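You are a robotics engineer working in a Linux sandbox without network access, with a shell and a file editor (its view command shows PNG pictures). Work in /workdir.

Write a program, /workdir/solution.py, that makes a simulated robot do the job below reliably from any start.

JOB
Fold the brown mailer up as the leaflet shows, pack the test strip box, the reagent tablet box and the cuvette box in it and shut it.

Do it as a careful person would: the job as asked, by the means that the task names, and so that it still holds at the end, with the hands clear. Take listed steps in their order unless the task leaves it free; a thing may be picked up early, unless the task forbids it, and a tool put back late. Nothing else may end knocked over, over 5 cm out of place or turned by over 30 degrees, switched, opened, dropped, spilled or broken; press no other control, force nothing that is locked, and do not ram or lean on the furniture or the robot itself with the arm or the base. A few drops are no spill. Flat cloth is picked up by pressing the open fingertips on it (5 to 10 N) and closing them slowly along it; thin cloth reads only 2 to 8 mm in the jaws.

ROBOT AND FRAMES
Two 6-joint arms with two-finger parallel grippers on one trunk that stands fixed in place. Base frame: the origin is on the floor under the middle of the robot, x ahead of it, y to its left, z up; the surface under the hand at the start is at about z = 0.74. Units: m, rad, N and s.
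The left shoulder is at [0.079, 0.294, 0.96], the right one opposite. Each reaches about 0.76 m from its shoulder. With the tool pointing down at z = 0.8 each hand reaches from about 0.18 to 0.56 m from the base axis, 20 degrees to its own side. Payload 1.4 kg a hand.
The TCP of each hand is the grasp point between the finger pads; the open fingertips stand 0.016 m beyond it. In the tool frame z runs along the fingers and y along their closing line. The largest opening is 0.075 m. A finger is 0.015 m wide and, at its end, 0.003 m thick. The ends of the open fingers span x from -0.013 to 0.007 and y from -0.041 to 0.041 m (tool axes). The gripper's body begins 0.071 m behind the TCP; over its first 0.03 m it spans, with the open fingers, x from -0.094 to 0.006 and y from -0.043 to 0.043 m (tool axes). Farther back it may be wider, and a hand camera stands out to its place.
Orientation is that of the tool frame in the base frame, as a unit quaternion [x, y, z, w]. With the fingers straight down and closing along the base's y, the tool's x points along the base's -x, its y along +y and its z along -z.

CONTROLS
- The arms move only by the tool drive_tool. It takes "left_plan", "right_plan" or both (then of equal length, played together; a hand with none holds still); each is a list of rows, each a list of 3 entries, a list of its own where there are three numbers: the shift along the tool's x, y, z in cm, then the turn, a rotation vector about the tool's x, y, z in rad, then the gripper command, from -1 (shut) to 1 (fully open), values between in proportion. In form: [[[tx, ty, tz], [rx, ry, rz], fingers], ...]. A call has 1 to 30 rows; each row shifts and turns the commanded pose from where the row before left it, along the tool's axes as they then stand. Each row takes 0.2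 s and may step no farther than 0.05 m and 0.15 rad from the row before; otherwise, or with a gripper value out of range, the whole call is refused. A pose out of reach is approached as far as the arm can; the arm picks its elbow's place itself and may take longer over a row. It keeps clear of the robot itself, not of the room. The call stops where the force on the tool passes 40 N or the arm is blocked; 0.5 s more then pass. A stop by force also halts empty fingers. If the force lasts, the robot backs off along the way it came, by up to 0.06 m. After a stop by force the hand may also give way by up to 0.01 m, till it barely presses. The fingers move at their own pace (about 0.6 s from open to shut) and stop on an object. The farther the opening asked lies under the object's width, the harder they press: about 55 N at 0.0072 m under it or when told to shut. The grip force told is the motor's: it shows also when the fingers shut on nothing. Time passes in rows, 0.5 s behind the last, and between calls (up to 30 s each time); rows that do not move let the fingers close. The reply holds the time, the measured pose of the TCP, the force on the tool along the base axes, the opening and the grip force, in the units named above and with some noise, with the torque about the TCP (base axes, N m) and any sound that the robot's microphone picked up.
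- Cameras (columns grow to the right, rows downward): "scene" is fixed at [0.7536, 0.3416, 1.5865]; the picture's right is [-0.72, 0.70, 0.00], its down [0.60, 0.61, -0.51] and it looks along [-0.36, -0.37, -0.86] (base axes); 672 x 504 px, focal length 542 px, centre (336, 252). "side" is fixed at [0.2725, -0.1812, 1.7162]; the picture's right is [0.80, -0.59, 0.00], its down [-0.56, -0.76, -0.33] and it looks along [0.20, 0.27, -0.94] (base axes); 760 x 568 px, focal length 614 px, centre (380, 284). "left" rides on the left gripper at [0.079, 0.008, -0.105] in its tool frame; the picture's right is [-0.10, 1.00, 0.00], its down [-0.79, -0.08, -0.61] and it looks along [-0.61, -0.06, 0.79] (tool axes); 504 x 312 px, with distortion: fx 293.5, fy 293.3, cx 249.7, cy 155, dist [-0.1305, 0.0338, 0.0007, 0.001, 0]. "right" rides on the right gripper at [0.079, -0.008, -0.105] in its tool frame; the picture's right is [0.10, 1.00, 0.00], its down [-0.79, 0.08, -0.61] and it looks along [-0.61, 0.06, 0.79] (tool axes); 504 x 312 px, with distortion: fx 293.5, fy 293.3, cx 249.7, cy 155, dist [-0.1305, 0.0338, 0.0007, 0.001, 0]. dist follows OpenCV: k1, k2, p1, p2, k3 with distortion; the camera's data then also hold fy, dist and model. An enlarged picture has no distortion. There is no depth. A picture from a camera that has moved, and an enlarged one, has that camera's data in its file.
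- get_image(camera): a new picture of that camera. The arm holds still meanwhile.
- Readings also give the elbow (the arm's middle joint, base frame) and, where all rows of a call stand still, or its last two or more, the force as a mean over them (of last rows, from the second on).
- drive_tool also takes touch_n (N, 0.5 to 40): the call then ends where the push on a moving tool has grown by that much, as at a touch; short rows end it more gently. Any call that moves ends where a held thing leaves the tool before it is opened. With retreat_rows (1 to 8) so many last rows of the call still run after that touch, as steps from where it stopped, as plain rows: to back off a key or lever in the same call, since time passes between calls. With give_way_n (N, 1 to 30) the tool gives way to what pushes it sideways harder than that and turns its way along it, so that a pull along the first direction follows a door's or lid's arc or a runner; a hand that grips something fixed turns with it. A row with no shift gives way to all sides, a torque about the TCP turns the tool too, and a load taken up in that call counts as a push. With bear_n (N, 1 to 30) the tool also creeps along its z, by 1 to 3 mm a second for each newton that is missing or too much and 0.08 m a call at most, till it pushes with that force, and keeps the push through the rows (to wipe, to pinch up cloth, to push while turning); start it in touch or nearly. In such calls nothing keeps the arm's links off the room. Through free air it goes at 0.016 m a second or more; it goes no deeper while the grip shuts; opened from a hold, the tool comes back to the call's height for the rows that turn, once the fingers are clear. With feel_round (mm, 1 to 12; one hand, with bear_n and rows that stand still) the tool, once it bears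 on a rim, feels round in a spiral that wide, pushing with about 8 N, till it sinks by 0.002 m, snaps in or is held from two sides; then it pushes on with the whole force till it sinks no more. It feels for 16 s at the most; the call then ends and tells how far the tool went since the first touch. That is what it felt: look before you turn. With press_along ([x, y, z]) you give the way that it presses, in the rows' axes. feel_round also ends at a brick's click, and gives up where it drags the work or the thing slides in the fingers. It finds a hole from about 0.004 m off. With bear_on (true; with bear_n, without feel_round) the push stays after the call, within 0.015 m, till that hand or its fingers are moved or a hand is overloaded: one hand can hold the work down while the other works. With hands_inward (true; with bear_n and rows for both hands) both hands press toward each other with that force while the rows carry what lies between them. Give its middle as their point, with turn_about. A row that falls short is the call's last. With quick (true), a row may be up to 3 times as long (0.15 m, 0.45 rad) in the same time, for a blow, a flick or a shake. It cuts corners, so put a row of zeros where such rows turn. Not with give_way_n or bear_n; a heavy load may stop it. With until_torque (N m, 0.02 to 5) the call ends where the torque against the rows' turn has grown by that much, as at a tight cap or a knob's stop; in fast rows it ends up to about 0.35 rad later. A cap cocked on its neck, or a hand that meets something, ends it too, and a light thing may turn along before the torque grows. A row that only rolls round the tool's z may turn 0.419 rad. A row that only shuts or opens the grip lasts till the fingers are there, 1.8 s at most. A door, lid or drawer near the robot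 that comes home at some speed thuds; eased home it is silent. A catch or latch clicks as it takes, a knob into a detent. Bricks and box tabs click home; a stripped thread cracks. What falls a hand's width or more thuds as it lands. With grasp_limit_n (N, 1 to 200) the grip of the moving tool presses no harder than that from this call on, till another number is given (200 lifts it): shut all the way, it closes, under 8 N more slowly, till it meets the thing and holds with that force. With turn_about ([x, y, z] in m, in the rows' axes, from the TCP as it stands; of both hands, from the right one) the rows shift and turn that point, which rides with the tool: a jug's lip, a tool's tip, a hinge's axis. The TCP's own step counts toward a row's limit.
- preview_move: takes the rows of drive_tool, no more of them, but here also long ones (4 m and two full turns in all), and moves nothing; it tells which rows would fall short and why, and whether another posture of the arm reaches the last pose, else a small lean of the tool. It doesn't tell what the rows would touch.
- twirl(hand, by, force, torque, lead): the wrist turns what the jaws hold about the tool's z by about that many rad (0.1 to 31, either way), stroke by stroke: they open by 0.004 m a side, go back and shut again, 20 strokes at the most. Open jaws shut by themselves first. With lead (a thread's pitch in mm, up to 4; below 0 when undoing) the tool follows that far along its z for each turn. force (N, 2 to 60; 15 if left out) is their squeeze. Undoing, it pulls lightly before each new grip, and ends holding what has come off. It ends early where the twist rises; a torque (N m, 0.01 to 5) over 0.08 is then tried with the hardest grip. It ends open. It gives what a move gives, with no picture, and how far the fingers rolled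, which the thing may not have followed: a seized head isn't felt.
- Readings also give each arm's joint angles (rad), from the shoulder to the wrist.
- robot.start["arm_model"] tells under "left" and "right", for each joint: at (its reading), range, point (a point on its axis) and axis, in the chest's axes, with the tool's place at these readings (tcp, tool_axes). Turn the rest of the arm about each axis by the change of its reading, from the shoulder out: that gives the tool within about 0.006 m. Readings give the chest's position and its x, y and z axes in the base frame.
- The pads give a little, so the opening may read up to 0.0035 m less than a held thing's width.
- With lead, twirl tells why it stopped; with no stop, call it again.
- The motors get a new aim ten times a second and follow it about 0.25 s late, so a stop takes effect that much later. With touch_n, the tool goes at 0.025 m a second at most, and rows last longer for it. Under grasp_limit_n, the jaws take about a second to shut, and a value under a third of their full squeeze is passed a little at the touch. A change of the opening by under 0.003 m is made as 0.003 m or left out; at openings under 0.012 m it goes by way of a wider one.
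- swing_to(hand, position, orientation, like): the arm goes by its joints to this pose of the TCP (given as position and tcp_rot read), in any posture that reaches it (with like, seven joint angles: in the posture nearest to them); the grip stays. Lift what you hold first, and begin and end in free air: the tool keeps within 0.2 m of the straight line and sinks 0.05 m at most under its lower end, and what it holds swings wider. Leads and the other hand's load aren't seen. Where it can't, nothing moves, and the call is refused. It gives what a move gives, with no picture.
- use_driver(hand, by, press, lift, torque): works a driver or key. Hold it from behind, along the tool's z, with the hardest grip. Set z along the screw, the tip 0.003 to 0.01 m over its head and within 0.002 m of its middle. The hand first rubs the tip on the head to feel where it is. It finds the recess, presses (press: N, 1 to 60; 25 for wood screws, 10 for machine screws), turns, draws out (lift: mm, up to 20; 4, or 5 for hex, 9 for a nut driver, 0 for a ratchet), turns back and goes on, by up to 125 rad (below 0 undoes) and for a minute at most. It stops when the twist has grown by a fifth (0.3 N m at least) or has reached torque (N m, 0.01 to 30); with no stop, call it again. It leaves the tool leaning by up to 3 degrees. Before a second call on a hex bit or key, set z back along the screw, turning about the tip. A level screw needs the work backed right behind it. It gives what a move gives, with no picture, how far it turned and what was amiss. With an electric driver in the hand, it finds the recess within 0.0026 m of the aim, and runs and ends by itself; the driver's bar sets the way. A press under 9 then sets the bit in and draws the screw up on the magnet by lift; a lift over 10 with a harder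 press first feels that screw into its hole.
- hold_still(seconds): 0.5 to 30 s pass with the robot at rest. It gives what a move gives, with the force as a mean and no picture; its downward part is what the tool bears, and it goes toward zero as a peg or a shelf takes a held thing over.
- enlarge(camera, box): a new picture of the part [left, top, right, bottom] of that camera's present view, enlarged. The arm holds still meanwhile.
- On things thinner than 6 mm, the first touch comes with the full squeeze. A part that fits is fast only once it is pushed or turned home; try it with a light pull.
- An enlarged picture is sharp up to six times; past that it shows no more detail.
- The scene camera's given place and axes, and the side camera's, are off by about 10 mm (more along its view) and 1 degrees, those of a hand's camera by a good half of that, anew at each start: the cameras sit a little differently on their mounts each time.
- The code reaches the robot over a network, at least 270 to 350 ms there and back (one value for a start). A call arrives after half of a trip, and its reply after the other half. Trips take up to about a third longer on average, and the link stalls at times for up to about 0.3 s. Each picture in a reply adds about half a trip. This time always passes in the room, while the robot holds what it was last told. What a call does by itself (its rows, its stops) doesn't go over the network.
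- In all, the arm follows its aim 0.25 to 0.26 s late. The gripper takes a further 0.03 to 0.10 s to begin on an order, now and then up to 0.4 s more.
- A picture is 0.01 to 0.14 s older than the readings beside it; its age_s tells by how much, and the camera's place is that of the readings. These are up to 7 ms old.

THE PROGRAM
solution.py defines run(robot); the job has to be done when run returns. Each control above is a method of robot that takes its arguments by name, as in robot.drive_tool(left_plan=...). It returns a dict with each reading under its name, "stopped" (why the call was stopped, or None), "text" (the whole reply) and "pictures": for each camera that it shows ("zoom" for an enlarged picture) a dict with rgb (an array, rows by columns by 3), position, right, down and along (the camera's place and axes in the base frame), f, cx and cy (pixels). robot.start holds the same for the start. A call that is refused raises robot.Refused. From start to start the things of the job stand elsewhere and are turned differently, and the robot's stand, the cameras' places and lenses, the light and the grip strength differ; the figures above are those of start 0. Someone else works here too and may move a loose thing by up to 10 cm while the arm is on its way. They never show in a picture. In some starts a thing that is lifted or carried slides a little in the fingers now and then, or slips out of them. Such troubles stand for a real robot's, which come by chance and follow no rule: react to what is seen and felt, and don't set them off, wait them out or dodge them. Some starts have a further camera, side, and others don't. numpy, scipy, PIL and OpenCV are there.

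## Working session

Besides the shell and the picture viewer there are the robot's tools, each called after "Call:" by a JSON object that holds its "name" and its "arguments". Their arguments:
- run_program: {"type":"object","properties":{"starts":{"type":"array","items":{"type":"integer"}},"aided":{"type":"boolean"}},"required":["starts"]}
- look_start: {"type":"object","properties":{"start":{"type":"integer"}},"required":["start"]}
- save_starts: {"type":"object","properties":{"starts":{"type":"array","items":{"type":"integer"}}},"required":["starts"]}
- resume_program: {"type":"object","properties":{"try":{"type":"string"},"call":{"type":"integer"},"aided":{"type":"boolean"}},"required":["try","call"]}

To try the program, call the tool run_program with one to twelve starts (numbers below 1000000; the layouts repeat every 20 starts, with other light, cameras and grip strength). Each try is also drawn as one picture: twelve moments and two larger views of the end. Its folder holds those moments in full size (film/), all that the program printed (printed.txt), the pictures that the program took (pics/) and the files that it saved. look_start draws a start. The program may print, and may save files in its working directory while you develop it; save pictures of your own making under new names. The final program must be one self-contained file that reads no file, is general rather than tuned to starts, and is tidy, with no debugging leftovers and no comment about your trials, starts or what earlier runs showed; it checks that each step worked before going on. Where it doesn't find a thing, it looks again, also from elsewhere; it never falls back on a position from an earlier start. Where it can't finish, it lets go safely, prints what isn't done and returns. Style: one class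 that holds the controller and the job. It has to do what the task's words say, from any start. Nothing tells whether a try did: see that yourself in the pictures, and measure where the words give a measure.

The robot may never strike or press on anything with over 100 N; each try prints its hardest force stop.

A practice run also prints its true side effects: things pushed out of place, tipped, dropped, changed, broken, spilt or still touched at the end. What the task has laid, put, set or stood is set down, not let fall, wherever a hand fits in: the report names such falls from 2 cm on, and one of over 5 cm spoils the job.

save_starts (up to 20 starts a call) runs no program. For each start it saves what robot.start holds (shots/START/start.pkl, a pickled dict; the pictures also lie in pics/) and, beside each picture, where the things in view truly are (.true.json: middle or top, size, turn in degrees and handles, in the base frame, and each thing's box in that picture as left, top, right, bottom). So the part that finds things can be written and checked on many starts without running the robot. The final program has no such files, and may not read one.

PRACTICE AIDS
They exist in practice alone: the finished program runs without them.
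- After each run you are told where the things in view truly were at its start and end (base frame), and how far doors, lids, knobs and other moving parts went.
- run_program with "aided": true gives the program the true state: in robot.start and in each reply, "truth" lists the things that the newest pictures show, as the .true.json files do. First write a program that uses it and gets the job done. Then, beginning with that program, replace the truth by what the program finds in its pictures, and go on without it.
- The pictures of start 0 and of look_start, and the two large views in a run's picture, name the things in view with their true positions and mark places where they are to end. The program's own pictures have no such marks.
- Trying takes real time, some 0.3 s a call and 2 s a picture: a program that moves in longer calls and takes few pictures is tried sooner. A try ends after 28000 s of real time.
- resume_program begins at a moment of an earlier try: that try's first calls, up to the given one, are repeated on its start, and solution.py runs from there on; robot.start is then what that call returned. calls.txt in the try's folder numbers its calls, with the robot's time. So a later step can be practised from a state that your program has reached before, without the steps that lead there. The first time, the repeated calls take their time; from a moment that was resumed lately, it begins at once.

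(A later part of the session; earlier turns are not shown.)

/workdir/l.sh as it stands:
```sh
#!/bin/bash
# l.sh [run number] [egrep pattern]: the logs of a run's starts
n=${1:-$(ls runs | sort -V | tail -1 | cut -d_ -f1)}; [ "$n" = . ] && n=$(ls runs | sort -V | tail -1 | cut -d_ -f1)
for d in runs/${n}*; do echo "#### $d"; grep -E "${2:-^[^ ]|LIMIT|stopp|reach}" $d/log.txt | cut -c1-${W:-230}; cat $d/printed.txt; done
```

Call:
{"name": "resume_program", "arguments": {"try": "107_start159", "call": 386, "aided": true}}

```text
start 159: the program ran to its end; ended at 875 s after 78 calls; force stops 1, the hardest at 43 N; side effects: none; picture: runs/108_start159/film.png
truly, at the start (base frame, m): brown mailer middle [0.284, -0.007, 0.741], turned -101.0 degrees; test strip box middle [0.465, 0.225, 0.748], turned 109.0 degrees; brown mailer inside top [0.288, -0.008, 0.743], turned -101.0 degrees; reagent tablet box middle [0.216, 0.263, 0.749], turned -5.0 degrees; cuvette box middle [0.356, -0.413, 0.748], turned -119.0 degrees; brown mailer left outer wall middle [0.31, 0.119, 0.741], turned to -0.0 degrees (shut 90.0, open 0.0); brown mailer left wall top middle [0.316, 0.152, 0.741], turned to 0.0 degrees (shut 90.0, open 0.0); brown mailer left inner wall middle [0.323, 0.185, 0.741], turned to 0.0 degrees (shut 90.0, open 0.0); brown mailer right back ear middle [0.343, -0.14, 0.741], turned to 0.0 degrees (shut 90.0, open 0.0); brown mailer right outer wall middle [0.259, -0.134, 0.741], turned to -0.0 degrees (shut 90.0, open 0.0); brown mailer left front ear middle [0.226, 0.125, 0.741], turned to -0.0 degrees (shut 90.0, open 0.0); brown mailer left back ear middle [0.389, 0.093, 0.741], turned to 0.0 degrees (shut 90.0, open 0.0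); brown mailer right wall top middle [0.252, -0.167, 0.741], turned to 0.0 degrees (shut 90.0, open 0.0); brown mailer right inner wall middle [0.246, -0.2, 0.741], turned to 0.0 degrees (shut 90.0, open 0.0); brown mailer right lid wing middle [0.427, -0.148, 0.741], turned to 0.0 degrees (shut 90.0, open 0.0); brown mailer back wall middle [0.367, -0.024, 0.741], turned to -0.0 degrees (shut 90.0, open 0.0)
truly, at the end (base frame, m): brown mailer middle [0.385, 0.001, 0.741], turned -90.0 degrees; test strip box middle [0.388, 0.054, 0.751], turned 90.0 degrees; brown mailer inside top [0.389, 0.001, 0.743], turned -90.0 degrees; reagent tablet box middle [0.39, 0.0, 0.752], turned -90.0 degrees; cuvette box middle [0.356, -0.413, 0.748], turned -119.0 degrees; brown mailer left wall top middle [0.384, 0.096, 0.803], turned to 81.4 degrees (shut 90.0, open 0.0); brown mailer left lid wing middle [0.436, 0.111, 0.855], turned to 0.9 degrees (shut 90.0, open 0.0); brown mailer right wall top middle [0.385, -0.094, 0.803], turned to 80.1 degrees (shut 90.0, open 0.0); brown mailer right lid wing middle [0.437, -0.108, 0.855], turned to -0.1 degrees (shut 90.0, open 0.0); brown mailer left front ear middle [0.354, 0.096, 0.771], turned to 89.5 degrees (shut 90.0, open 0.0); brown mailer right front ear middle [0.355, -0.094, 0.771], turned to 89.5 degrees (shut 90.0, open 0.0); brown mailer left outer wall middle [0.384, 0.099, 0.772], turned to 89.6 degrees (shut 90.0, open 0.0); brown mailer right outer wall middle [0.385, -0.098, 0.772], turned to 89.6 degrees (shut 90.0, open 0.0); brown mailer left inner wall middle [0.384, 0.092, 0.774], turned to 97.8 degrees (shut 90.0, open 0.0); brown mailer right inner wall middle [0.385, -0.09, 0.774], turned to 99.1 degrees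 (shut 90.0, open 0.0); brown mailer left back ear middle [0.415, 0.096, 0.771], turned to 89.5 degrees (shut 90.0, open 0.0)
truly, parts that move: brown mailer left outer wall turns from 90 (shut) to 0 (open) degrees: -0 at the start, -0.1 to 90.4 on the way, 89.6 at the end; brown mailer left wall top turns from 90 (shut) to 0 (open) degrees: 0 at the start, 0 to 97.8 on the way, 81.4 at the end; brown mailer left inner wall turns from 90 (shut) to 0 (open) degrees: 0 at the start, 0 to 109.4 on the way, 97.8 at the end; brown mailer right back ear turns from 90 (shut) to 0 (open) degrees: 0 at the start, -28.3 to 146.5 on the way, 89.5 at the end; brown mailer right outer wall turns from 90 (shut) to 0 (open) degrees: -0 at the start, -0.1 to 90.4 on the way, 89.6 at the end; brown mailer left front ear turns from 90 (shut) to 0 (open) degrees: -0 at the start, -25.4 to 154.3 on the way, 89.5 at the end; brown mailer left back ear turns from 90 (shut) to 0 (open) degrees: 0 at the start, -12.2 to 144.3 on the way, 89.5 at the end; brown mailer right wall top turns from 90 (shut) to 0 (open) degrees: 0 at the start, 0 to 98 on the way, 80.1 at the end
```

```bash
cd /workdir; W=190 ./l.sh . '.' | grep -v "survey:"
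```

```text
#### runs/108_start159
== 13 pack the test strip box: call 386 t 730 real 1188
B inside tsb true [ -14.8  425.4 -179.7] 0
  #387 close_look:944 |l [339 430 116] e[-1.5 -1.1  0.2] F[-3 -2  0] g74.5 > lo=90 lt=81 li=98 rbe=90 ro=90 lfe=90 lbe=90 rt=80 ri=99 back=89 rfe=90 lid=3 front=90
B #388 tsb 0.97 [378.6 431.9   0. ] err [-0.   2.4  0.6] 0.50 [772.5 354.4  -7.5] err [394.  -75.2  -6.9]
  #389 pick_up:996 |l [371 432   6] e[ 0.2 -0.   0.3] F[0 0 1] g65.5 > 
  #390 pick_up:998 |l [371 431   6] e[ 0.5 -0.9 -0.4] F[1 0 1] g41.2 > 
  #391 carry:1005 |l [382  58  92] e[-1.2  0.5 -1.8] F[-4  4  1] g40.9 > V=-62
P test strip box [0.387, 0.063, 0.82] tilt 25 [381.9  57.5  92.1] 40.9 [385.6 -58.4  -1.6]
  #396 carry:1005 |l [412  48  59] e[29.3 -8.8 47.2] F[0 1 0] g40.9 > U=46 V=-86
  #397 carry:1005 |l [378 435  13] e[7.9 3.2 7.2] F[-3  0 13] g40.9 > 
  #398 carry:1016 |l [365 432  94] e[-0.4  0.3 -2.2] F[ 0  0 -3] g46.8 > 
X let_go Interrupted('stopped in row 5 (left hand): the force on the tool passed its limit at 43 N (the readings are from after the stop); the commanded pose is now the measured one')
  #399 let_go:772 |l [323 432 156] e[-0.5 -0.  -1.4] F[ 1  0 -2] g56.0 > 
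  #400 let_go:772 |r [ 346 -199  166] e[-0.3 -0.1 -2.4] F[ 0  1 -2] g75.0 > 
S #411 [430.8 -82.5  -0.2] err [-0.8 -0.   0.3] lo=90 lt=81 li=98 rbe=90 ro=90 lfe=90 lbe=90 rt=80 ri=99 back=90 rfe=90 lid=3 front=90
B inside tsb 0.0 0.0 0.0 0.0 0.0 0.0 true [ -44.4  516.9 -180.3] 0
  #412 close_look:944 |l [326 432 117] e[-1.   0.3  1.2] F[-3 -2  0] g75.0 > 
B #413 tsb 0.95 [389.  436.3  -0.5] err [0.5 1.7 0.1] 0.50 [773.1 350.8  -8. ] err [384.5 -83.8  -7.4]
  #414 front_wall_held:1255 |r [-53 -52  33] e[ 1.2  1.7 -0.4] F[0 0 2] g36.1 > 
  #415 front_wall_held:1256 |r [-53 -53  33] e[ 1.   1.3 -0.5] F[0 0 1] g2.5 > U=2
  #416 front_wall_held:1259 |r [-55 -55  31] e[-0.2 -1.1 -2.3] F[-1  0 13] g2.5 > floor=2
  #417 draw_back:1070 |r [-54 -53  33] e[ 0.7  1.2 -0. ] F[0 0 0] g2.5 > 
  #418 draw_back:1072 |r [-55 -54  33] e[-0.4 -0.3 -0.3] F[-2 -1 -1] g2.5 > V=-2
  #419 front_wall_held:1263 |r [ -59 -102   97] e[ 0.2 -1.2 -1.1] F[ 0  0 -2] g30.5 > floor=0 U=-0
S #430 [384.5  -2.6  -0.1] err [-0.1 -0.1  0.5] lo=90 lt=81 li=98 rbe=90 ro=90 lfe=90 lbe=90 rt=80 ri=99 back=90 rfe=90 lid=3 front=90
B inside tsb 0.0 0.0 0.0 0.0 0.0 0.0 true [   3.6  437.2 -180.5] 0
  #431 close_look:944 |l [351 435 117] e[-0.  -0.9  0.6] F[1 0 1] g75.0 > 
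B #432 tsb 0.96 [389.6 436.3   0. ] err [1.  1.7 0.6] 0.49 [770.3 350.   -9. ] err [381.7 -84.5  -8.4]
  #433 pick_up:996 |l [381 437   6] e[-0.2  0.7  0. ] F[0 0 2] g65.8 > 
  #434 pick_up:998 |l [381 436   6] e[ 0.1  0.2 -0.5] F[1 0 0] g41.2 > 
  #435 carry:1005 |l [380  49  13] e[-0.4 -1.   1.2] F[ 2 -3 -1] g41.2 > 
  #436 carry:1016 |l [374  49 100] e[-1.2 -1.  -1.7] F[ 1 -1 -3] g47.3 > 
S #447 [384.5  -2.8  -0.1] err [-0.1 -0.3  0.5] lo=90 lt=81 li=98 rbe=90 ro=90 lfe=90 lbe=90 rt=80 ri=99 back=90 rfe=90 lid=3 front=90
B inside tsb 0.78 1.53 0.54 1.5 0.04 0.56 true [   3.1   53.3 -180.5] 0
== 14 pack the reagent tablet box: call 447 t 841 real 1375
B inside rtb 0.0 0.0 0.0 0.0 0.0 0.0 true [101.7 431.4  -2.5] 0
  #448 close_look:944 |l [450 429 116] e[ 0.4 -1.9 -0.4] F[-3 -1  0] g75.0 > 
B #449 rtb 0.95 [487.1 429.3  -2. ] err [0.6 0.7 0.6]
  #450 pick_up:996 |l [479 430   7] e[-0.1  0.9  0.9] F[ 0 -1  2] g64.1 > 
  #451 pick_up:998 |l [479 430   6] e[-0.3  0.1 -0.1] F[0 0 0] g39.8 > 
  #452 carry:1005 |l [381  -3  11] e[ 0.7 -0.5  2.2] F[0 0 5] g39.8 > 
  #453 carry:1016 |l [374  -3  98] e[-0.7 -0.4 -1.1] F[ 0  0 -2] g45.6 > 
S #464 [384.4  -2.5  -0. ] err [-0.1 -0.   0.5] lo=90 lt=81 li=98 rbe=90 ro=90 lfe=90 lbe=90 rt=80 ri=99 back=90 rfe=90 lid=3 front=90
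B inside rtb 1.02 1.08 0.98 1.11 0.93 0.57 true [ 5.1 -1.  -0.5] 0
== end: call 464 t 874 real 1429
E test strip box [   3.1   53.  -180.5] 0.751 0
E reagent tablet box [ 5.1 -1.  -0.5] 0.752 0
E cuvette box [ -28.6 -414.   -29.5] 0.748 0
```

```bash
cd /workdir && cat p1_geom.py p2_vision.py p3_ctrl.py p4_job.py > solution.py && cp solution.py old2/solution_109.py && python3 -m pyflakes solution.py 2>&1 | head; python3 -c "import ast;ast.parse(open('/workdir/solution.py').read())"; awk 'length>120' solution.py | head; grep -n -i -E "truth|open\(|pickle|start [0-9]|trial" solution.py; sed -n '/def carry/,/def slide_nearer/p;/def draw_back/,/---- The front/p' solution.py
```

```text
python3.13: No module named pyflakes
        self.drive('left', [shifted(ready, 4 * Z), shifted(ready, 1.5 * Z), lever(0, 64, share=0.35, opening=64)], step=5)
    def carry(self, hand, name, way, way_back=()):
        """Carries a box along these stations and sets it down at the last; if stopped, takes it back."""
        try:
            self.drive(hand, way, place=BASE, step=25)
        except Interrupted:
            if way_back and self.holds(hand, name):
                tip, tool = self.pose(hand, BASE)
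                self.carry(hand, name, [([*tip[:2], way_back[0][0][2]], tool), *way_back])
            raise
        finally:
            self.boxes[name] = np.r_[self.pose(hand, BASE)[0][:2], 0]
        if not self.holds(hand, name):
            raise Interrupted(f'the {name} slipped out')
        loose = (*way[-1][:2], self.gap(hand) + 6)
        self.drive(hand, [loose] * 3 + [shifted(loose, 25 * Z), shifted(loose, [-5, 0, 90])], place=BASE,
                   step=25, grasp_limit_n=200)

    def slide_nearer(self, name):
    def draw_back(self):
        """Takes the folded mailer by its front wall and draws it back in front of the robot."""
        hand = self.side_of(self.place)
        with self.front_wall_held(hand):
            self.drive(hand, self.vise(hand, wall=88))
            self.place = PACKING
            self.drive(hand, [self.vise(hand, wall=88)] * 2, step=12, spin=3)

    def put_in(self, name, slot, tries):
        place = self.locate(name)
        hand = self.side_of(place)
        if 100 < abs(self.in_mailer_frame(place)[1]) < 160:  # too near the wall for the fingers
            return self.slide_nearer(name)
        if np.linalg.norm((self.place - PACKING) * [1, 1, 2]) > 50:
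            return self.draw_back()
        grip = next(iter(self.grips(hand, place, [-33])), None)
        if next(tries) == 3 or not grip:
            return self.park(name)
        self.pick_up(hand, name, *grip)
        rot, tilt = frame_of(self.place)[0], about(U, slot / 6)

        def over(v, lift, tilted=np.eye(3)):
            tip, tool, _ = self.box_grip((4, v), 0, -33, lift=lift)
            return rot @ tip + [*self.place[:2], 0], rot @ tilted @ tool

        beside = SIDE[hand] * 200
        lifted = [self.box_grip(place, *grip, lift=lift) for lift in (0, 6, 30)]
        high = over(beside * 0.8, 108)  # even a box that has swung down in the fingers clears the wall
        self.carry(hand, name, [lifted[2], over(beside, 30), high,
                                *(over(slot, lift + abs(slot) / 18, tilt) for lift in (105, 30, 12, CARD))],
                   way_back=[high, *lifted[::-1]])

    def is_packed(self, name):
        u, v, _ = self.in_mailer_frame(self.boxes[name])
        shares = [share_inside(view, name, self.place) for view in self.views]  # of left and right in turn
        return abs(u) < 60 and abs(v) < 130 and min(max(shares[::2], default=0), max(shares[1::2], default=0)) > 0.2

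    # ---- The front and back walls
```

Call:
{"name": "run_program", "arguments": {"starts": [172,173,174,175,176,177,178,179,144,145,146,147], "aided": false}}

```text
start 172: the program ran to its end; ended at 1064 s after 592 calls; force stops 0; side effects: none; picture: runs/109_start172/film.png
truly, at the start (base frame, m): brown mailer middle [0.344, -0.038, 0.741], turned -81.0 degrees; test strip box middle [0.371, 0.296, 0.748], turned 109.0 degrees; brown mailer inside top [0.348, -0.037, 0.743], turned -81.0 degrees; reagent tablet box middle [0.458, 0.351, 0.749], turned -21.0 degrees; cuvette box middle [0.601, -0.268, 0.748], turned 114.0 degrees; brown mailer front wall middle [0.261, -0.05, 0.741], turned to 0.0 degrees (shut 90.0, open 0.0); brown mailer left inner wall middle [0.315, 0.156, 0.741], turned to 0.0 degrees (shut 90.0, open 0.0); brown mailer left wall top middle [0.32, 0.123, 0.741], turned to 0.0 degrees (shut 90.0, open 0.0); brown mailer right front ear middle [0.28, -0.167, 0.741], turned to -0.0 degrees (shut 90.0, open 0.0); brown mailer left front ear middle [0.244, 0.067, 0.741], turned to -0.0 degrees (shut 90.0, open 0.0); brown mailer left outer wall middle [0.325, 0.09, 0.741], turned to -0.0 degrees (shut 90.0, open 0.0); brown mailer right outer wall middle [0.364, -0.165, 0.741], turned to -0.0 degrees (shut 90.0, open 0.0); brown mailer back wall middle [0.428, -0.025, 0.741], turned to -0.0 degrees (shut 90.0, open 0.0); brown mailer right wall top middle [0.369, -0.199, 0.741], turned to 0.0 degrees (shut 90.0, open 0.0); brown mailer left back ear middle [0.409, 0.092, 0.741], turned to 0.0 degrees (shut 90.0, open 0.0); brown mailer right back ear middle [0.444, -0.142, 0.741], turned to 0.0 degrees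 (shut 90.0, open 0.0)
truly, at the end (base frame, m): brown mailer middle [0.357, 0.011, 0.741], turned -90.0 degrees; brown mailer inside top [0.361, 0.011, 0.743], turned -90.0 degrees; reagent tablet box middle [0.362, 0.013, 0.752], turned -90.0 degrees; cuvette box middle [0.358, -0.043, 0.751], turned 90.0 degrees; brown mailer left wall top middle [0.357, 0.106, 0.803], turned to 81.0 degrees (shut 90.0, open 0.0); brown mailer right wall top middle [0.357, -0.084, 0.803], turned to 81.0 degrees (shut 90.0, open 0.0); brown mailer left front ear middle [0.326, 0.106, 0.771], turned to 89.5 degrees (shut 90.0, open 0.0); brown mailer left outer wall middle [0.357, 0.109, 0.772], turned to 89.6 degrees (shut 90.0, open 0.0); brown mailer left lid wing middle [0.358, 0.098, 0.778], turned to 89.8 degrees (shut 90.0, open 0.0); brown mailer left inner wall middle [0.357, 0.102, 0.774], turned to 98.2 degrees (shut 90.0, open 0.0); brown mailer right front ear middle [0.326, -0.084, 0.771], turned to 89.5 degrees (shut 90.0, open 0.0); brown mailer right outer wall middle [0.357, -0.088, 0.772], turned to 89.6 degrees (shut 90.0, open 0.0); brown mailer right lid wing middle [0.358, -0.076, 0.778], turned to 90.6 degrees (shut 90.0, open 0.0); brown mailer right inner wall middle [0.357, -0.081, 0.774], turned to 98.3 degrees (shut 90.0, open 0.0); brown mailer left back ear middle [0.386, 0.106, 0.77], turned to 89.5 degrees (shut 90.0, open 0.0); brown mailer lid middle [0.357, 0.011, 0.8], turned to 91.3 degrees (shut 90.0, open 0.0)
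truly, parts that move: brown mailer front wall turns from 90 (shut) to 0 (open) degrees: 0 at the start, 0 to 147.7 on the way, 89.2 at the end; brown mailer left inner wall turns from 90 (shut) to 0 (open) degrees: 0 at the start, 0 to 108.7 on the way, 98.2 at the end; brown mailer left wall top turns from 90 (shut) to 0 (open) degrees: 0 at the start, 0 to 97.9 on the way, 81 at the end; brown mailer right front ear turns from 90 (shut) to 0 (open) degrees: -0 at the start, -30.8 to 149.3 on the way, 89.5 at the end; brown mailer left front ear turns from 90 (shut) to 0 (open) degrees: -0 at the start, -30.8 to 155.3 on the way, 89.5 at the end; brown mailer left outer wall turns from 90 (shut) to 0 (open) degrees: -0 at the start, -0.1 to 90.4 on the way, 89.6 at the end; brown mailer right outer wall turns from 90 (shut) to 0 (open) degrees: -0 at the start, -0.1 to 90.4 on the way, 89.6 at the end; brown mailer back wall turns from 90 (shut) to 0 (open) degrees: -0 at the start, -0 to 148.3 on the way, 91.2 at the end
Done: find the mailer.
Done: make room for folding.
Done: prise the back wall up.
Done: lift the back wall.
Done: prise the front wall up.
Done: fold the front wall.
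Done: fold the back wall.
Done: fold the left front ear in.
Done: fold the right front ear in.
Done: fold the left back ear in.
Done: fold the right back ear in.
Done: roll the left wall.
Done: roll the right wall.
Done: pack the test strip box.
Done: pack the reagent tablet box.
Done: pack the cuvette box.
Done: fold the flap.
Done: fold the left wing.
Done: fold the right wing.
Done: shut the lid.
Done: take the hands away.
The mailer is folded, packed and shut.

start 173: the program ran to its end; ended at 1106 s after 586 calls; force stops 0; side effects: none; picture: runs/109_start173/film.png
truly, at the start (base frame, m): brown mailer middle [0.336, 0.113, 0.741], turned -90.0 degrees; test strip box middle [0.413, 0.35, 0.748], turned -130.0 degrees; brown mailer inside top [0.34, 0.113, 0.743], turned -90.0 degrees; reagent tablet box middle [0.529, 0.331, 0.749], turned -122.0 degrees; cuvette box middle [0.541, -0.074, 0.748], turned 86.0 degrees; brown mailer right front ear middle [0.252, -0.005, 0.741], turned to -0.0 degrees (shut 90.0, open 0.0); brown mailer left inner wall middle [0.337, 0.31, 0.741], turned to 0.0 degrees (shut 90.0, open 0.0); brown mailer left wall top middle [0.337, 0.276, 0.741], turned to 0.0 degrees (shut 90.0, open 0.0); brown mailer right outer wall middle [0.335, -0.016, 0.741], turned to -0.0 degrees (shut 90.0, open 0.0); brown mailer right wall top middle [0.335, -0.049, 0.741], turned to 0.0 degrees (shut 90.0, open 0.0); brown mailer left outer wall middle [0.337, 0.242, 0.741], turned to -0.0 degrees (shut 90.0, open 0.0); brown mailer right inner wall middle [0.335, -0.083, 0.741], turned to 0.0 degrees (shut 90.0, open 0.0); brown mailer left back ear middle [0.42, 0.232, 0.741], turned to 0.0 degrees (shut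 90.0, open 0.0); brown mailer front wall middle [0.252, 0.114, 0.741], turned to -0.0 degrees (shut 90.0, open 0.0); brown mailer left front ear middle [0.254, 0.233, 0.741], turned to -0.0 degrees (shut 90.0, open 0.0); brown mailer right back ear middle [0.418, -0.006, 0.741], turned to 0.0 degrees (shut 90.0, open 0.0)
truly, at the end (base frame, m): brown mailer middle [0.372, 0.007, 0.741], turned -85.0 degrees; test strip box middle [0.373, 0.064, 0.751], turned -85.0 degrees; reagent tablet box middle [0.377, 0.009, 0.752], turned -86.0 degrees; cuvette box middle [0.379, -0.047, 0.751], turned 95.0 degrees; brown mailer left wall top middle [0.364, 0.102, 0.803], turned to 81.2 degrees (shut 90.0, open 0.0); brown mailer right wall top middle [0.38, -0.088, 0.803], turned to 82.3 degrees (shut 90.0, open 0.0); brown mailer left front ear middle [0.333, 0.099, 0.771], turned to 89.5 degrees (shut 90.0, open 0.0); brown mailer left outer wall middle [0.363, 0.105, 0.772], turned to 89.6 degrees (shut 90.0, open 0.0); brown mailer left lid wing middle [0.365, 0.093, 0.778], turned to 90.8 degrees (shut 90.0, open 0.0); brown mailer left inner wall middle [0.364, 0.098, 0.774], turned to 98.0 degrees (shut 90.0, open 0.0); brown mailer right front ear middle [0.349, -0.091, 0.771], turned to 89.5 degrees (shut 90.0, open 0.0); brown mailer left back ear middle [0.393, 0.104, 0.77], turned to 89.5 degrees (shut 90.0, open 0.0); brown mailer right outer wall middle [0.38, -0.091, 0.772], turned to 89.6 degrees (shut 90.0, open 0.0); brown mailer right lid wing middle [0.38, -0.079, 0.778], turned to 92.7 degrees (shut 90.0, open 0.0); brown mailer right inner wall middle [0.379, -0.084, 0.773], turned to 97.0 degrees (shut 90.0, open 0.0); brown mailer right back ear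 middle [0.409, -0.085, 0.77], turned to 89.5 degrees (shut 90.0, open 0.0)
truly, parts that move: brown mailer right front ear turns from 90 (shut) to 0 (open) degrees: -0 at the start, -22.3 to 150.2 on the way, 89.5 at the end; brown mailer left inner wall turns from 90 (shut) to 0 (open) degrees: 0 at the start, 0 to 109.4 on the way, 98 at the end; brown mailer left wall top turns from 90 (shut) to 0 (open) degrees: 0 at the start, 0 to 96.7 on the way, 81.2 at the end; brown mailer right outer wall turns from 90 (shut) to 0 (open) degrees: -0 at the start, -0.1 to 90.4 on the way, 89.6 at the end; brown mailer right wall top turns from 90 (shut) to 0 (open) degrees: 0 at the start, 0 to 98.1 on the way, 82.3 at the end; brown mailer left outer wall turns from 90 (shut) to 0 (open) degrees: -0 at the start, -0.1 to 90.4 on the way, 89.6 at the end; brown mailer right inner wall turns from 90 (shut) to 0 (open) degrees: 0 at the start, 0 to 108.1 on the way, 97 at the end; brown mailer left back ear turns from 90 (shut) to 0 (open) degrees: 0 at the start, -10.8 to 145.9 on the way, 89.5 at the end
Done: find the mailer.
Done: make room for folding.
Done: prise the back wall up.
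Done: lift the back wall.
Done: prise the front wall up.
Done: fold the front wall.
Done: fold the back wall.
Done: fold the left front ear in.
Done: fold the right front ear in.
Done: fold the left back ear in.
Done: fold the right back ear in.
Done: roll the left wall.
Done: roll the right wall.
Done: pack the test strip box.
Done: pack the reagent tablet box.
Done: pack the cuvette box.
Done: fold the flap.
Done: fold the left wing.
Done: fold the right wing.
Done: shut the lid.
Done: take the hands away.
The mailer is folded, packed and shut.

start 174: the program ran to its end; ended at 1149 s after 636 calls; force stops 1, the hardest at 40 N; side effects: none; picture: runs/109_start174/film.png
truly, at the start (base frame, m): brown mailer middle [0.413, -0.045, 0.741], turned -88.0 degrees; test strip box middle [0.427, 0.297, 0.748], turned -49.0 degrees; brown mailer inside top [0.417, -0.045, 0.743], turned -88.0 degrees; reagent tablet box middle [0.573, 0.173, 0.749], turned 158.0 degrees; cuvette box middle [0.584, -0.242, 0.748], turned 28.0 degrees; brown mailer left front ear middle [0.326, 0.071, 0.741], turned to -0.0 degrees (shut 90.0, open 0.0); brown mailer left wall top middle [0.407, 0.118, 0.741], turned to 0.0 degrees (shut 90.0, open 0.0); brown mailer left outer wall middle [0.409, 0.084, 0.741], turned to -0.0 degrees (shut 90.0, open 0.0); brown mailer left inner wall middle [0.406, 0.151, 0.741], turned to 0.0 degrees (shut 90.0, open 0.0); brown mailer front wall middle [0.329, -0.048, 0.741], turned to 0.0 degrees (shut 90.0, open 0.0); brown mailer left back ear middle [0.492, 0.077, 0.741], turned to 0.0 degrees (shut 90.0, open 0.0); brown mailer right inner wall middle [0.42, -0.241, 0.741], turned to 0.0 degrees (shut 90.0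, open 0.0); brown mailer right wall top middle [0.419, -0.208, 0.741], turned to 0.0 degrees (shut 90.0, open 0.0); brown mailer right front ear middle [0.334, -0.166, 0.741], turned to -0.0 degrees (shut 90.0, open 0.0); brown mailer back wall middle [0.498, -0.042, 0.741], turned to -0.0 degrees (shut 90.0, open 0.0); brown mailer right outer wall middle [0.417, -0.174, 0.741], turned to -0.0 degrees (shut 90.0, open 0.0)
truly, at the end (base frame, m): brown mailer middle [0.36, 0.02, 0.741], turned -87.0 degrees; test strip box middle [0.363, 0.074, 0.751], turned -89.0 degrees; brown mailer inside top [0.364, 0.02, 0.743], turned -87.0 degrees; reagent tablet box middle [0.363, 0.02, 0.752], turned 92.0 degrees; cuvette box middle [0.359, -0.038, 0.751], turned 92.0 degrees; brown mailer left wall top middle [0.355, 0.115, 0.803], turned to 81.8 degrees (shut 90.0, open 0.0); brown mailer right wall top middle [0.365, -0.075, 0.803], turned to 86.1 degrees (shut 90.0, open 0.0); brown mailer left front ear middle [0.324, 0.114, 0.771], turned to 89.5 degrees (shut 90.0, open 0.0); brown mailer left lid wing middle [0.356, 0.108, 0.778], turned to 89.0 degrees (shut 90.0, open 0.0); brown mailer left outer wall middle [0.355, 0.119, 0.772], turned to 89.6 degrees (shut 90.0, open 0.0); brown mailer left inner wall middle [0.355, 0.111, 0.773], turned to 97.4 degrees (shut 90.0, open 0.0); brown mailer left back ear middle [0.385, 0.117, 0.77], turned to 89.5 degrees (shut 90.0, open 0.0); brown mailer right front ear middle [0.334, -0.076, 0.771], turned to 89.5 degrees (shut 90.0, open 0.0); brown mailer right outer wall middle [0.365, -0.078, 0.772], turned to 89.6 degrees (shut 90.0, open 0.0); brown mailer right lid wing middle [0.365, -0.066, 0.778], turned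 to 91.9 degrees (shut 90.0, open 0.0); brown mailer right inner wall middle [0.364, -0.071, 0.773], turned to 93.3 degrees (shut 90.0, open 0.0)
truly, parts that move: brown mailer left front ear turns from 90 (shut) to 0 (open) degrees: -0 at the start, -25.8 to 150.1 on the way, 89.5 at the end; brown mailer left wall top turns from 90 (shut) to 0 (open) degrees: 0 at the start, 0 to 95.5 on the way, 81.8 at the end; brown mailer left outer wall turns from 90 (shut) to 0 (open) degrees: -0 at the start, -0.1 to 90.4 on the way, 89.6 at the end; brown mailer left inner wall turns from 90 (shut) to 0 (open) degrees: 0 at the start, 0 to 108.8 on the way, 97.4 at the end; brown mailer front wall turns from 90 (shut) to 0 (open) degrees: 0 at the start, 0 to 145.7 on the way, 89.2 at the end; brown mailer left back ear turns from 90 (shut) to 0 (open) degrees: 0 at the start, -10.7 to 141.2 on the way, 89.5 at the end; brown mailer right inner wall turns from 90 (shut) to 0 (open) degrees: 0 at the start, 0 to 109.6 on the way, 93.3 at the end; brown mailer right wall top turns from 90 (shut) to 0 (open) degrees: 0 at the start, 0 to 98 on the way, 86.1 at the end
Done: find the mailer.
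Done: make room for folding.
Done: prise the back wall up.
Done: lift the back wall.
Done: prise the front wall up.
Done: fold the front wall.
Done: fold the back wall.
Done: fold the left front ear in.
Done: fold the right front ear in.
Done: fold the left back ear in.
Done: fold the right back ear in.
Done: roll the left wall.
Done: roll the right wall.
Done: pack the test strip box.
Done: pack the reagent tablet box.
Done: pack the cuvette box.
Done: fold the flap.
Done: fold the left wing.
Done: fold the right wing.
Done: shut the lid.
Done: take the hands away.
The mailer is folded, packed and shut.

start 175: the program ran to its end; ended at 1263 s after 663 calls; force stops 0; side effects: none; picture: runs/109_start175/film.png
truly, at the start (base frame, m): brown mailer middle [0.272, 0.086, 0.741], turned -124.0 degrees; test strip box middle [0.288, 0.38, 0.748], turned -94.0 degrees; brown mailer inside top [0.275, 0.084, 0.743], turned -124.0 degrees; reagent tablet box middle [0.487, 0.203, 0.749], turned -46.0 degrees; cuvette box middle [0.376, -0.17, 0.748], turned 18.0 degrees; brown mailer right back ear middle [0.275, -0.059, 0.741], turned to 0.0 degrees (shut 90.0, open 0.0); brown mailer left front ear middle [0.268, 0.231, 0.741], turned to -0.0 degrees (shut 90.0, open 0.0); brown mailer back wall middle [0.342, 0.039, 0.741], turned to -0.0 degrees (shut 90.0, open 0.0); brown mailer right outer wall middle [0.2, -0.021, 0.741], turned to -0.0 degrees (shut 90.0, open 0.0); brown mailer right wall top middle [0.182, -0.05, 0.741], turned to 0.0 degrees (shut 90.0, open 0.0); brown mailer left wall top middle [0.362, 0.222, 0.741], turned to 0.0 degrees (shut 90.0, open 0.0); brown mailer left inner wall middle [0.38, 0.25, 0.741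], turned to 0.0 degrees (shut 90.0, open 0.0); brown mailer left outer wall middle [0.343, 0.194, 0.741], turned to -0.0 degrees (shut 90.0, open 0.0); brown mailer right lid wing middle [0.351, -0.098, 0.741], turned to 0.0 degrees (shut 90.0, open 0.0); brown mailer right front ear middle [0.137, 0.033, 0.741], turned to -0.0 degrees (shut 90.0, open 0.0); brown mailer right inner wall middle [0.163, -0.077, 0.741], turned to 0.0 degrees (shut 90.0, open 0.0)
truly, at the end (base frame, m): brown mailer middle [0.378, 0.018, 0.741], turned -86.0 degrees; test strip box middle [0.378, 0.073, 0.751], turned -86.0 degrees; reagent tablet box middle [0.381, 0.018, 0.752], turned -86.0 degrees; cuvette box middle [0.383, -0.037, 0.751], turned 93.0 degrees; brown mailer left wall top middle [0.371, 0.113, 0.803], turned to 80.8 degrees (shut 90.0, open 0.0); brown mailer right wall top middle [0.385, -0.077, 0.803], turned to 81.0 degrees (shut 90.0, open 0.0); brown mailer left front ear middle [0.34, 0.11, 0.771], turned to 89.5 degrees (shut 90.0, open 0.0); brown mailer left lid wing middle [0.372, 0.105, 0.778], turned to 89.7 degrees (shut 90.0, open 0.0); brown mailer left outer wall middle [0.37, 0.116, 0.772], turned to 89.6 degrees (shut 90.0, open 0.0); brown mailer left inner wall middle [0.371, 0.109, 0.774], turned to 98.4 degrees (shut 90.0, open 0.0); brown mailer left back ear middle [0.4, 0.115, 0.77], turned to 89.5 degrees (shut 90.0, open 0.0); brown mailer right outer wall middle [0.385, -0.081, 0.772], turned to 89.6 degrees (shut 90.0, open 0.0); brown mailer right lid wing middle [0.385, -0.067, 0.778], turned to 94.3 degrees (shut 90.0, open 0.0); brown mailer right inner wall middle [0.384, -0.073, 0.774], turned to 98.2 degrees (shut 90.0, open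 0.0); brown mailer lid middle [0.378, 0.018, 0.8], turned to 91.3 degrees (shut 90.0, open 0.0); brown mailer right back ear middle [0.414, -0.075, 0.77], turned to 89.5 degrees (shut 90.0, open 0.0)
truly, parts that move: brown mailer right back ear turns from 90 (shut) to 0 (open) degrees: 0 at the start, -28.4 to 143.3 on the way, 89.5 at the end; brown mailer left front ear turns from 90 (shut) to 0 (open) degrees: -0 at the start, -27.9 to 151.4 on the way, 89.5 at the end; brown mailer back wall turns from 90 (shut) to 0 (open) degrees: -0 at the start, -0 to 148.5 on the way, 91.2 at the end; brown mailer right outer wall turns from 90 (shut) to 0 (open) degrees: -0 at the start, -0.1 to 90.4 on the way, 89.6 at the end; brown mailer right wall top turns from 90 (shut) to 0 (open) degrees: 0 at the start, 0 to 98 on the way, 81 at the end; brown mailer left wall top turns from 90 (shut) to 0 (open) degrees: 0 at the start, 0 to 97.7 on the way, 80.8 at the end; brown mailer left inner wall turns from 90 (shut) to 0 (open) degrees: 0 at the start, 0 to 109.6 on the way, 98.4 at the end; brown mailer left outer wall turns from 90 (shut) to 0 (open) degrees: -0 at the start, -0 to 90.4 on the way, 89.6 at the end
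Done: find the mailer.
Done: make room for folding.
Done: prise the back wall up.
Done: lift the back wall.
Done: prise the front wall up.
Done: fold the front wall.
Done: fold the back wall.
Done: fold the left front ear in.
Done: fold the right front ear in.
Done: fold the left back ear in.
Done: fold the right back ear in.
Done: roll the left wall.
Done: roll the right wall.
Done: pack the test strip box.
Done: pack the reagent tablet box.
Done: pack the cuvette box.
Done: fold the flap.
Done: fold the left wing.
Done: fold the right wing.
Done: shut the lid.
Done: take the hands away.
The mailer is folded, packed and shut.

start 176: the program ran to its end; ended at 1152 s after 615 calls; force stops 0; side effects: none; picture: runs/109_start176/film.png
truly, at the start (base frame, m): brown mailer middle [0.356, 0.009, 0.741], turned -85.0 degrees; test strip box middle [0.516, 0.378, 0.748], turned 173.0 degrees; brown mailer inside top [0.36, 0.01, 0.743], turned -85.0 degrees; reagent tablet box middle [0.301, 0.296, 0.749], turned -110.0 degrees; cuvette box middle [0.278, -0.244, 0.748], turned -64.0 degrees; brown mailer right front ear middle [0.284, -0.117, 0.741], turned to -0.0 degrees (shut 90.0, open 0.0); brown mailer front wall middle [0.272, 0.002, 0.741], turned to 0.0 degrees (shut 90.0, open 0.0); brown mailer right outer wall middle [0.367, -0.119, 0.741], turned to -0.0 degrees (shut 90.0, open 0.0); brown mailer right wall top middle [0.371, -0.153, 0.741], turned to 0.0 degrees (shut 90.0, open 0.0); brown mailer left inner wall middle [0.338, 0.204, 0.741], turned to 0.0 degrees (shut 90.0, open 0.0); brown mailer left wall top middle [0.341, 0.171, 0.741], turned to 0.0 degrees (shut 90.0, open 0.0); brown mailer right inner wall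 middle [0.374, -0.186, 0.741], turned to 0.0 degrees (shut 90.0, open 0.0); brown mailer left outer wall middle [0.344, 0.138, 0.741], turned to -0.0 degrees (shut 90.0, open 0.0); brown mailer right back ear middle [0.449, -0.102, 0.741], turned to 0.0 degrees (shut 90.0, open 0.0); brown mailer left front ear middle [0.262, 0.12, 0.741], turned to -0.0 degrees (shut 90.0, open 0.0); brown mailer back wall middle [0.44, 0.017, 0.741], turned to -0.0 degrees (shut 90.0, open 0.0)
truly, at the end (base frame, m): brown mailer middle [0.391, 0.006, 0.741], turned -86.0 degrees; brown mailer inside top [0.395, 0.007, 0.743], turned -86.0 degrees; reagent tablet box middle [0.396, 0.007, 0.752], turned -86.0 degrees; cuvette box middle [0.394, -0.05, 0.751], turned -89.0 degrees; brown mailer left wall top middle [0.385, 0.101, 0.803], turned to 80.7 degrees (shut 90.0, open 0.0); brown mailer right wall top middle [0.397, -0.089, 0.803], turned to 80.6 degrees (shut 90.0, open 0.0); brown mailer left front ear middle [0.354, 0.099, 0.771], turned to 89.5 degrees (shut 90.0, open 0.0); brown mailer left outer wall middle [0.385, 0.105, 0.772], turned to 89.6 degrees (shut 90.0, open 0.0); brown mailer left lid wing middle [0.386, 0.093, 0.778], turned to 89.9 degrees (shut 90.0, open 0.0); brown mailer right front ear middle [0.367, -0.091, 0.771], turned to 89.5 degrees (shut 90.0, open 0.0); brown mailer left inner wall middle [0.385, 0.098, 0.774], turned to 98.5 degrees (shut 90.0, open 0.0); brown mailer right outer wall middle [0.398, -0.092, 0.772], turned to 89.6 degrees (shut 90.0, open 0.0); brown mailer right lid wing middle [0.398, -0.079, 0.778], turned to 92.7 degrees (shut 90.0, open 0.0); brown mailer right inner wall middle [0.397, -0.085, 0.774], turned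 to 98.7 degrees (shut 90.0, open 0.0); brown mailer left back ear middle [0.414, 0.103, 0.77], turned to 89.5 degrees (shut 90.0, open 0.0); brown mailer lid middle [0.391, 0.006, 0.8], turned to 91.3 degrees (shut 90.0, open 0.0)
truly, parts that move: brown mailer right front ear turns from 90 (shut) to 0 (open) degrees: -0 at the start, -28.7 to 150.6 on the way, 89.5 at the end; brown mailer front wall turns from 90 (shut) to 0 (open) degrees: 0 at the start, 0 to 147.3 on the way, 89.2 at the end; brown mailer right outer wall turns from 90 (shut) to 0 (open) degrees: -0 at the start, -0.1 to 90.4 on the way, 89.6 at the end; brown mailer right wall top turns from 90 (shut) to 0 (open) degrees: 0 at the start, 0 to 98 on the way, 80.6 at the end; brown mailer left inner wall turns from 90 (shut) to 0 (open) degrees: 0 at the start, 0 to 112 on the way, 98.5 at the end; brown mailer left wall top turns from 90 (shut) to 0 (open) degrees: 0 at the start, 0 to 97.9 on the way, 80.7 at the end; brown mailer right inner wall turns from 90 (shut) to 0 (open) degrees: 0 at the start, 0 to 107.5 on the way, 98.7 at the end; brown mailer left outer wall turns from 90 (shut) to 0 (open) degrees: -0 at the start, -1.1 to 90.4 on the way, 89.6 at the end
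Done: find the mailer.
Done: make room for folding.
Done: prise the back wall up.
Done: lift the back wall.
Done: prise the front wall up.
Done: fold the front wall.
Done: fold the back wall.
Done: fold the left front ear in.
Done: fold the right front ear in.
Done: fold the left back ear in.
Done: fold the right back ear in.
Done: roll the left wall.
Done: roll the right wall.
Done: pack the test strip box.
Done: pack the reagent tablet box.
Done: pack the cuvette box.
Done: fold the flap.
Done: fold the left wing.
Done: fold the right wing.
Done: shut the lid.
Done: take the hands away.
The mailer is folded, packed and shut.

start 177: the program ran to its end; ended at 1179 s after 629 calls; force stops 0; side effects: none; picture: runs/109_start177/film.png
truly, at the start (base frame, m): brown mailer middle [0.303, -0.005, 0.741], turned -70.0 degrees; test strip box middle [0.501, 0.252, 0.748], turned -65.0 degrees; brown mailer inside top [0.307, -0.004, 0.743], turned -70.0 degrees; reagent tablet box middle [0.558, 0.377, 0.749], turned -92.0 degrees; cuvette box middle [0.498, -0.223, 0.748], turned 17.0 degrees; brown mailer right outer wall middle [0.348, -0.126, 0.741], turned to -0.0 degrees (shut 90.0, open 0.0); brown mailer right wall top middle [0.36, -0.158, 0.741], turned to 0.0 degrees (shut 90.0, open 0.0); brown mailer right front ear middle [0.267, -0.145, 0.741], turned to -0.0 degrees (shut 90.0, open 0.0); brown mailer right back ear middle [0.422, -0.087, 0.741], turned to 0.0 degrees (shut 90.0, open 0.0); brown mailer front wall middle [0.224, -0.034, 0.741], turned to 0.0 degrees (shut 90.0, open 0.0); brown mailer right inner wall middle [0.371, -0.189, 0.741], turned to 0.0 degrees (shut 90.0, open 0.0); brown mailer back wall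 middle [0.382, 0.025, 0.741], turned to -0.0 degrees (shut 90.0, open 0.0); brown mailer right lid wing middle [0.499, -0.049, 0.741], turned to 0.0 degrees (shut 90.0, open 0.0); brown mailer lid middle [0.46, 0.053, 0.741], turned to -0.0 degrees (shut 90.0, open 0.0); brown mailer left outer wall middle [0.258, 0.116, 0.741], turned to -0.0 degrees (shut 90.0, open 0.0); brown mailer left front ear middle [0.184, 0.077, 0.741], turned to -0.0 degrees (shut 90.0, open 0.0)
truly, at the end (base frame, m): brown mailer middle [0.383, 0.008, 0.741], turned -88.0 degrees; test strip box middle [0.384, 0.064, 0.751], turned -88.0 degrees; brown mailer inside top [0.387, 0.008, 0.743], turned -88.0 degrees; reagent tablet box middle [0.387, 0.011, 0.752], turned -88.0 degrees; cuvette box middle [0.385, -0.048, 0.751], turned 92.0 degrees; brown mailer left wall top middle [0.38, 0.103, 0.803], turned to 80.8 degrees (shut 90.0, open 0.0); brown mailer right wall top middle [0.387, -0.087, 0.803], turned to 80.8 degrees (shut 90.0, open 0.0); brown mailer left front ear middle [0.349, 0.102, 0.771], turned to 89.5 degrees (shut 90.0, open 0.0); brown mailer left outer wall middle [0.38, 0.106, 0.772], turned to 89.6 degrees (shut 90.0, open 0.0); brown mailer left lid wing middle [0.381, 0.094, 0.778], turned to 90.7 degrees (shut 90.0, open 0.0); brown mailer right front ear middle [0.357, -0.089, 0.771], turned to 89.5 degrees (shut 90.0, open 0.0); brown mailer left inner wall middle [0.38, 0.099, 0.774], turned to 98.4 degrees (shut 90.0, open 0.0); brown mailer right outer wall middle [0.387, -0.091, 0.772], turned to 89.6 degrees (shut 90.0, open 0.0); brown mailer right lid wing middle [0.388, -0.078, 0.778], turned to 92.4 degrees (shut 90.0, open 0.0); brown mailer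 right inner wall middle [0.387, -0.084, 0.774], turned to 98.4 degrees (shut 90.0, open 0.0); brown mailer left back ear middle [0.409, 0.104, 0.77], turned to 89.5 degrees (shut 90.0, open 0.0)
truly, parts that move: brown mailer right outer wall turns from 90 (shut) to 0 (open) degrees: -0 at the start, -0.1 to 90.4 on the way, 89.6 at the end; brown mailer right wall top turns from 90 (shut) to 0 (open) degrees: 0 at the start, 0 to 97.8 on the way, 80.8 at the end; brown mailer right front ear turns from 90 (shut) to 0 (open) degrees: -0 at the start, -27.3 to 150.4 on the way, 89.5 at the end; brown mailer right back ear turns from 90 (shut) to 0 (open) degrees: 0 at the start, -28 to 153.4 on the way, 89.5 at the end; brown mailer front wall turns from 90 (shut) to 0 (open) degrees: 0 at the start, 0 to 146.3 on the way, 89.2 at the end; brown mailer right inner wall turns from 90 (shut) to 0 (open) degrees: 0 at the start, 0 to 108.8 on the way, 98.4 at the end; brown mailer back wall turns from 90 (shut) to 0 (open) degrees: -0 at the start, -0 to 148.4 on the way, 91.2 at the end; brown mailer right lid wing turns from 90 (shut) to 0 (open) degrees: 0 at the start, 0 to 157.5 on the way, 92.4 at the end
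Done: find the mailer.
Done: make room for folding.
Done: prise the back wall up.
Done: lift the back wall.
Done: prise the front wall up.
Done: fold the front wall.
Done: fold the back wall.
Done: fold the left front ear in.
Done: fold the right front ear in.
Done: fold the left back ear in.
Done: fold the right back ear in.
Done: roll the left wall.
Done: roll the right wall.
Done: pack the test strip box.
Done: pack the reagent tablet box.
Done: pack the cuvette box.
Done: fold the flap.
Done: fold the left wing.
Done: fold the right wing.
Done: shut the lid.
Done: take the hands away.
The mailer is folded, packed and shut.

start 178: the program ran to its end; ended at 1117 s after 605 calls; force stops 0; side effects: none; picture: runs/109_start178/film.png
truly, at the start (base frame, m): brown mailer middle [0.349, 0.052, 0.741], turned -103.0 degrees; test strip box middle [0.512, 0.268, 0.748], turned -148.0 degrees; brown mailer inside top [0.353, 0.051, 0.743], turned -103.0 degrees; reagent tablet box middle [0.366, 0.361, 0.749], turned -2.0 degrees; cuvette box middle [0.485, -0.301, 0.748], turned -29.0 degrees; brown mailer right outer wall middle [0.321, -0.074, 0.741], turned to -0.0 degrees (shut 90.0, open 0.0); brown mailer right wall top middle [0.313, -0.107, 0.741], turned to 0.0 degrees (shut 90.0, open 0.0); brown mailer left wall top middle [0.384, 0.211, 0.741], turned to 0.0 degrees (shut 90.0, open 0.0); brown mailer left outer wall middle [0.377, 0.178, 0.741], turned to -0.0 degrees (shut 90.0, open 0.0); brown mailer left inner wall middle [0.391, 0.244, 0.741], turned to 0.0 degrees (shut 90.0, open 0.0); brown mailer right inner wall middle [0.306, -0.139, 0.741], turned to 0.0 degrees (shut 90.0, open 0.0); brown mailer left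 front ear middle [0.293, 0.186, 0.741], turned to -0.0 degrees (shut 90.0, open 0.0); brown mailer right back ear middle [0.404, -0.082, 0.741], turned to 0.0 degrees (shut 90.0, open 0.0); brown mailer right front ear middle [0.242, -0.046, 0.741], turned to -0.0 degrees (shut 90.0, open 0.0); brown mailer left back ear middle [0.456, 0.15, 0.741], turned to 0.0 degrees (shut 90.0, open 0.0); brown mailer back wall middle [0.431, 0.034, 0.741], turned to -0.0 degrees (shut 90.0, open 0.0)
truly, at the end (base frame, m): brown mailer middle [0.378, 0.003, 0.741], turned -91.0 degrees; test strip box middle [0.384, 0.061, 0.751], turned -91.0 degrees; brown mailer inside top [0.382, 0.003, 0.743], turned -91.0 degrees; reagent tablet box middle [0.385, 0.005, 0.752], turned -91.0 degrees; cuvette box middle [0.377, -0.052, 0.751], turned -91.0 degrees; brown mailer right wall top middle [0.377, -0.092, 0.803], turned to 80.5 degrees (shut 90.0, open 0.0); brown mailer left wall top middle [0.38, 0.098, 0.803], turned to 80.8 degrees (shut 90.0, open 0.0); brown mailer left front ear middle [0.349, 0.098, 0.771], turned to 89.5 degrees (shut 90.0, open 0.0); brown mailer right front ear middle [0.347, -0.092, 0.771], turned to 89.5 degrees (shut 90.0, open 0.0); brown mailer right outer wall middle [0.377, -0.096, 0.772], turned to 89.6 degrees (shut 90.0, open 0.0); brown mailer right lid wing middle [0.378, -0.084, 0.778], turned to 89.9 degrees (shut 90.0, open 0.0); brown mailer left outer wall middle [0.38, 0.101, 0.772], turned to 89.6 degrees (shut 90.0, open 0.0); brown mailer left lid wing middle [0.38, 0.09, 0.778], turned to 89.6 degrees (shut 90.0, open 0.0); brown mailer right inner wall middle [0.377, -0.089, 0.774], turned to 98.8 degrees (shut 90.0, open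 0.0); brown mailer left inner wall middle [0.38, 0.094, 0.774], turned to 98.5 degrees (shut 90.0, open 0.0); brown mailer left back ear middle [0.409, 0.098, 0.77], turned to 89.5 degrees (shut 90.0, open 0.0)
truly, parts that move: brown mailer right outer wall turns from 90 (shut) to 0 (open) degrees: -0 at the start, -0.1 to 90.4 on the way, 89.6 at the end; brown mailer right wall top turns from 90 (shut) to 0 (open) degrees: 0 at the start, 0 to 98.1 on the way, 80.5 at the end; brown mailer left wall top turns from 90 (shut) to 0 (open) degrees: 0 at the start, 0 to 98 on the way, 80.8 at the end; brown mailer left outer wall turns from 90 (shut) to 0 (open) degrees: -0 at the start, -0.1 to 90.4 on the way, 89.6 at the end; brown mailer left inner wall turns from 90 (shut) to 0 (open) degrees: 0 at the start, 0 to 109.8 on the way, 98.5 at the end; brown mailer right inner wall turns from 90 (shut) to 0 (open) degrees: 0 at the start, 0 to 102.8 on the way, 98.8 at the end; brown mailer left front ear turns from 90 (shut) to 0 (open) degrees: -0 at the start, -27.9 to 152.4 on the way, 89.5 at the end; brown mailer right back ear turns from 90 (shut) to 0 (open) degrees: 0 at the start, -28.2 to 145.8 on the way, 89.5 at the end
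Done: find the mailer.
Done: make room for folding.
Done: prise the back wall up.
Done: lift the back wall.
Done: prise the front wall up.
Done: fold the front wall.
Done: fold the back wall.
Done: fold the left front ear in.
Done: fold the right front ear in.
Done: fold the left back ear in.
Done: fold the right back ear in.
Done: roll the left wall.
Done: roll the right wall.
Done: pack the test strip box.
Done: pack the reagent tablet box.
Done: pack the cuvette box.
Done: fold the flap.
Done: fold the left wing.
Done: fold the right wing.
Done: shut the lid.
Done: take the hands away.
The mailer is folded, packed and shut.

start 179: the program ran to its end; ended at 1063 s after 593 calls; force stops 0; side effects: none; picture: runs/109_start179/film.png
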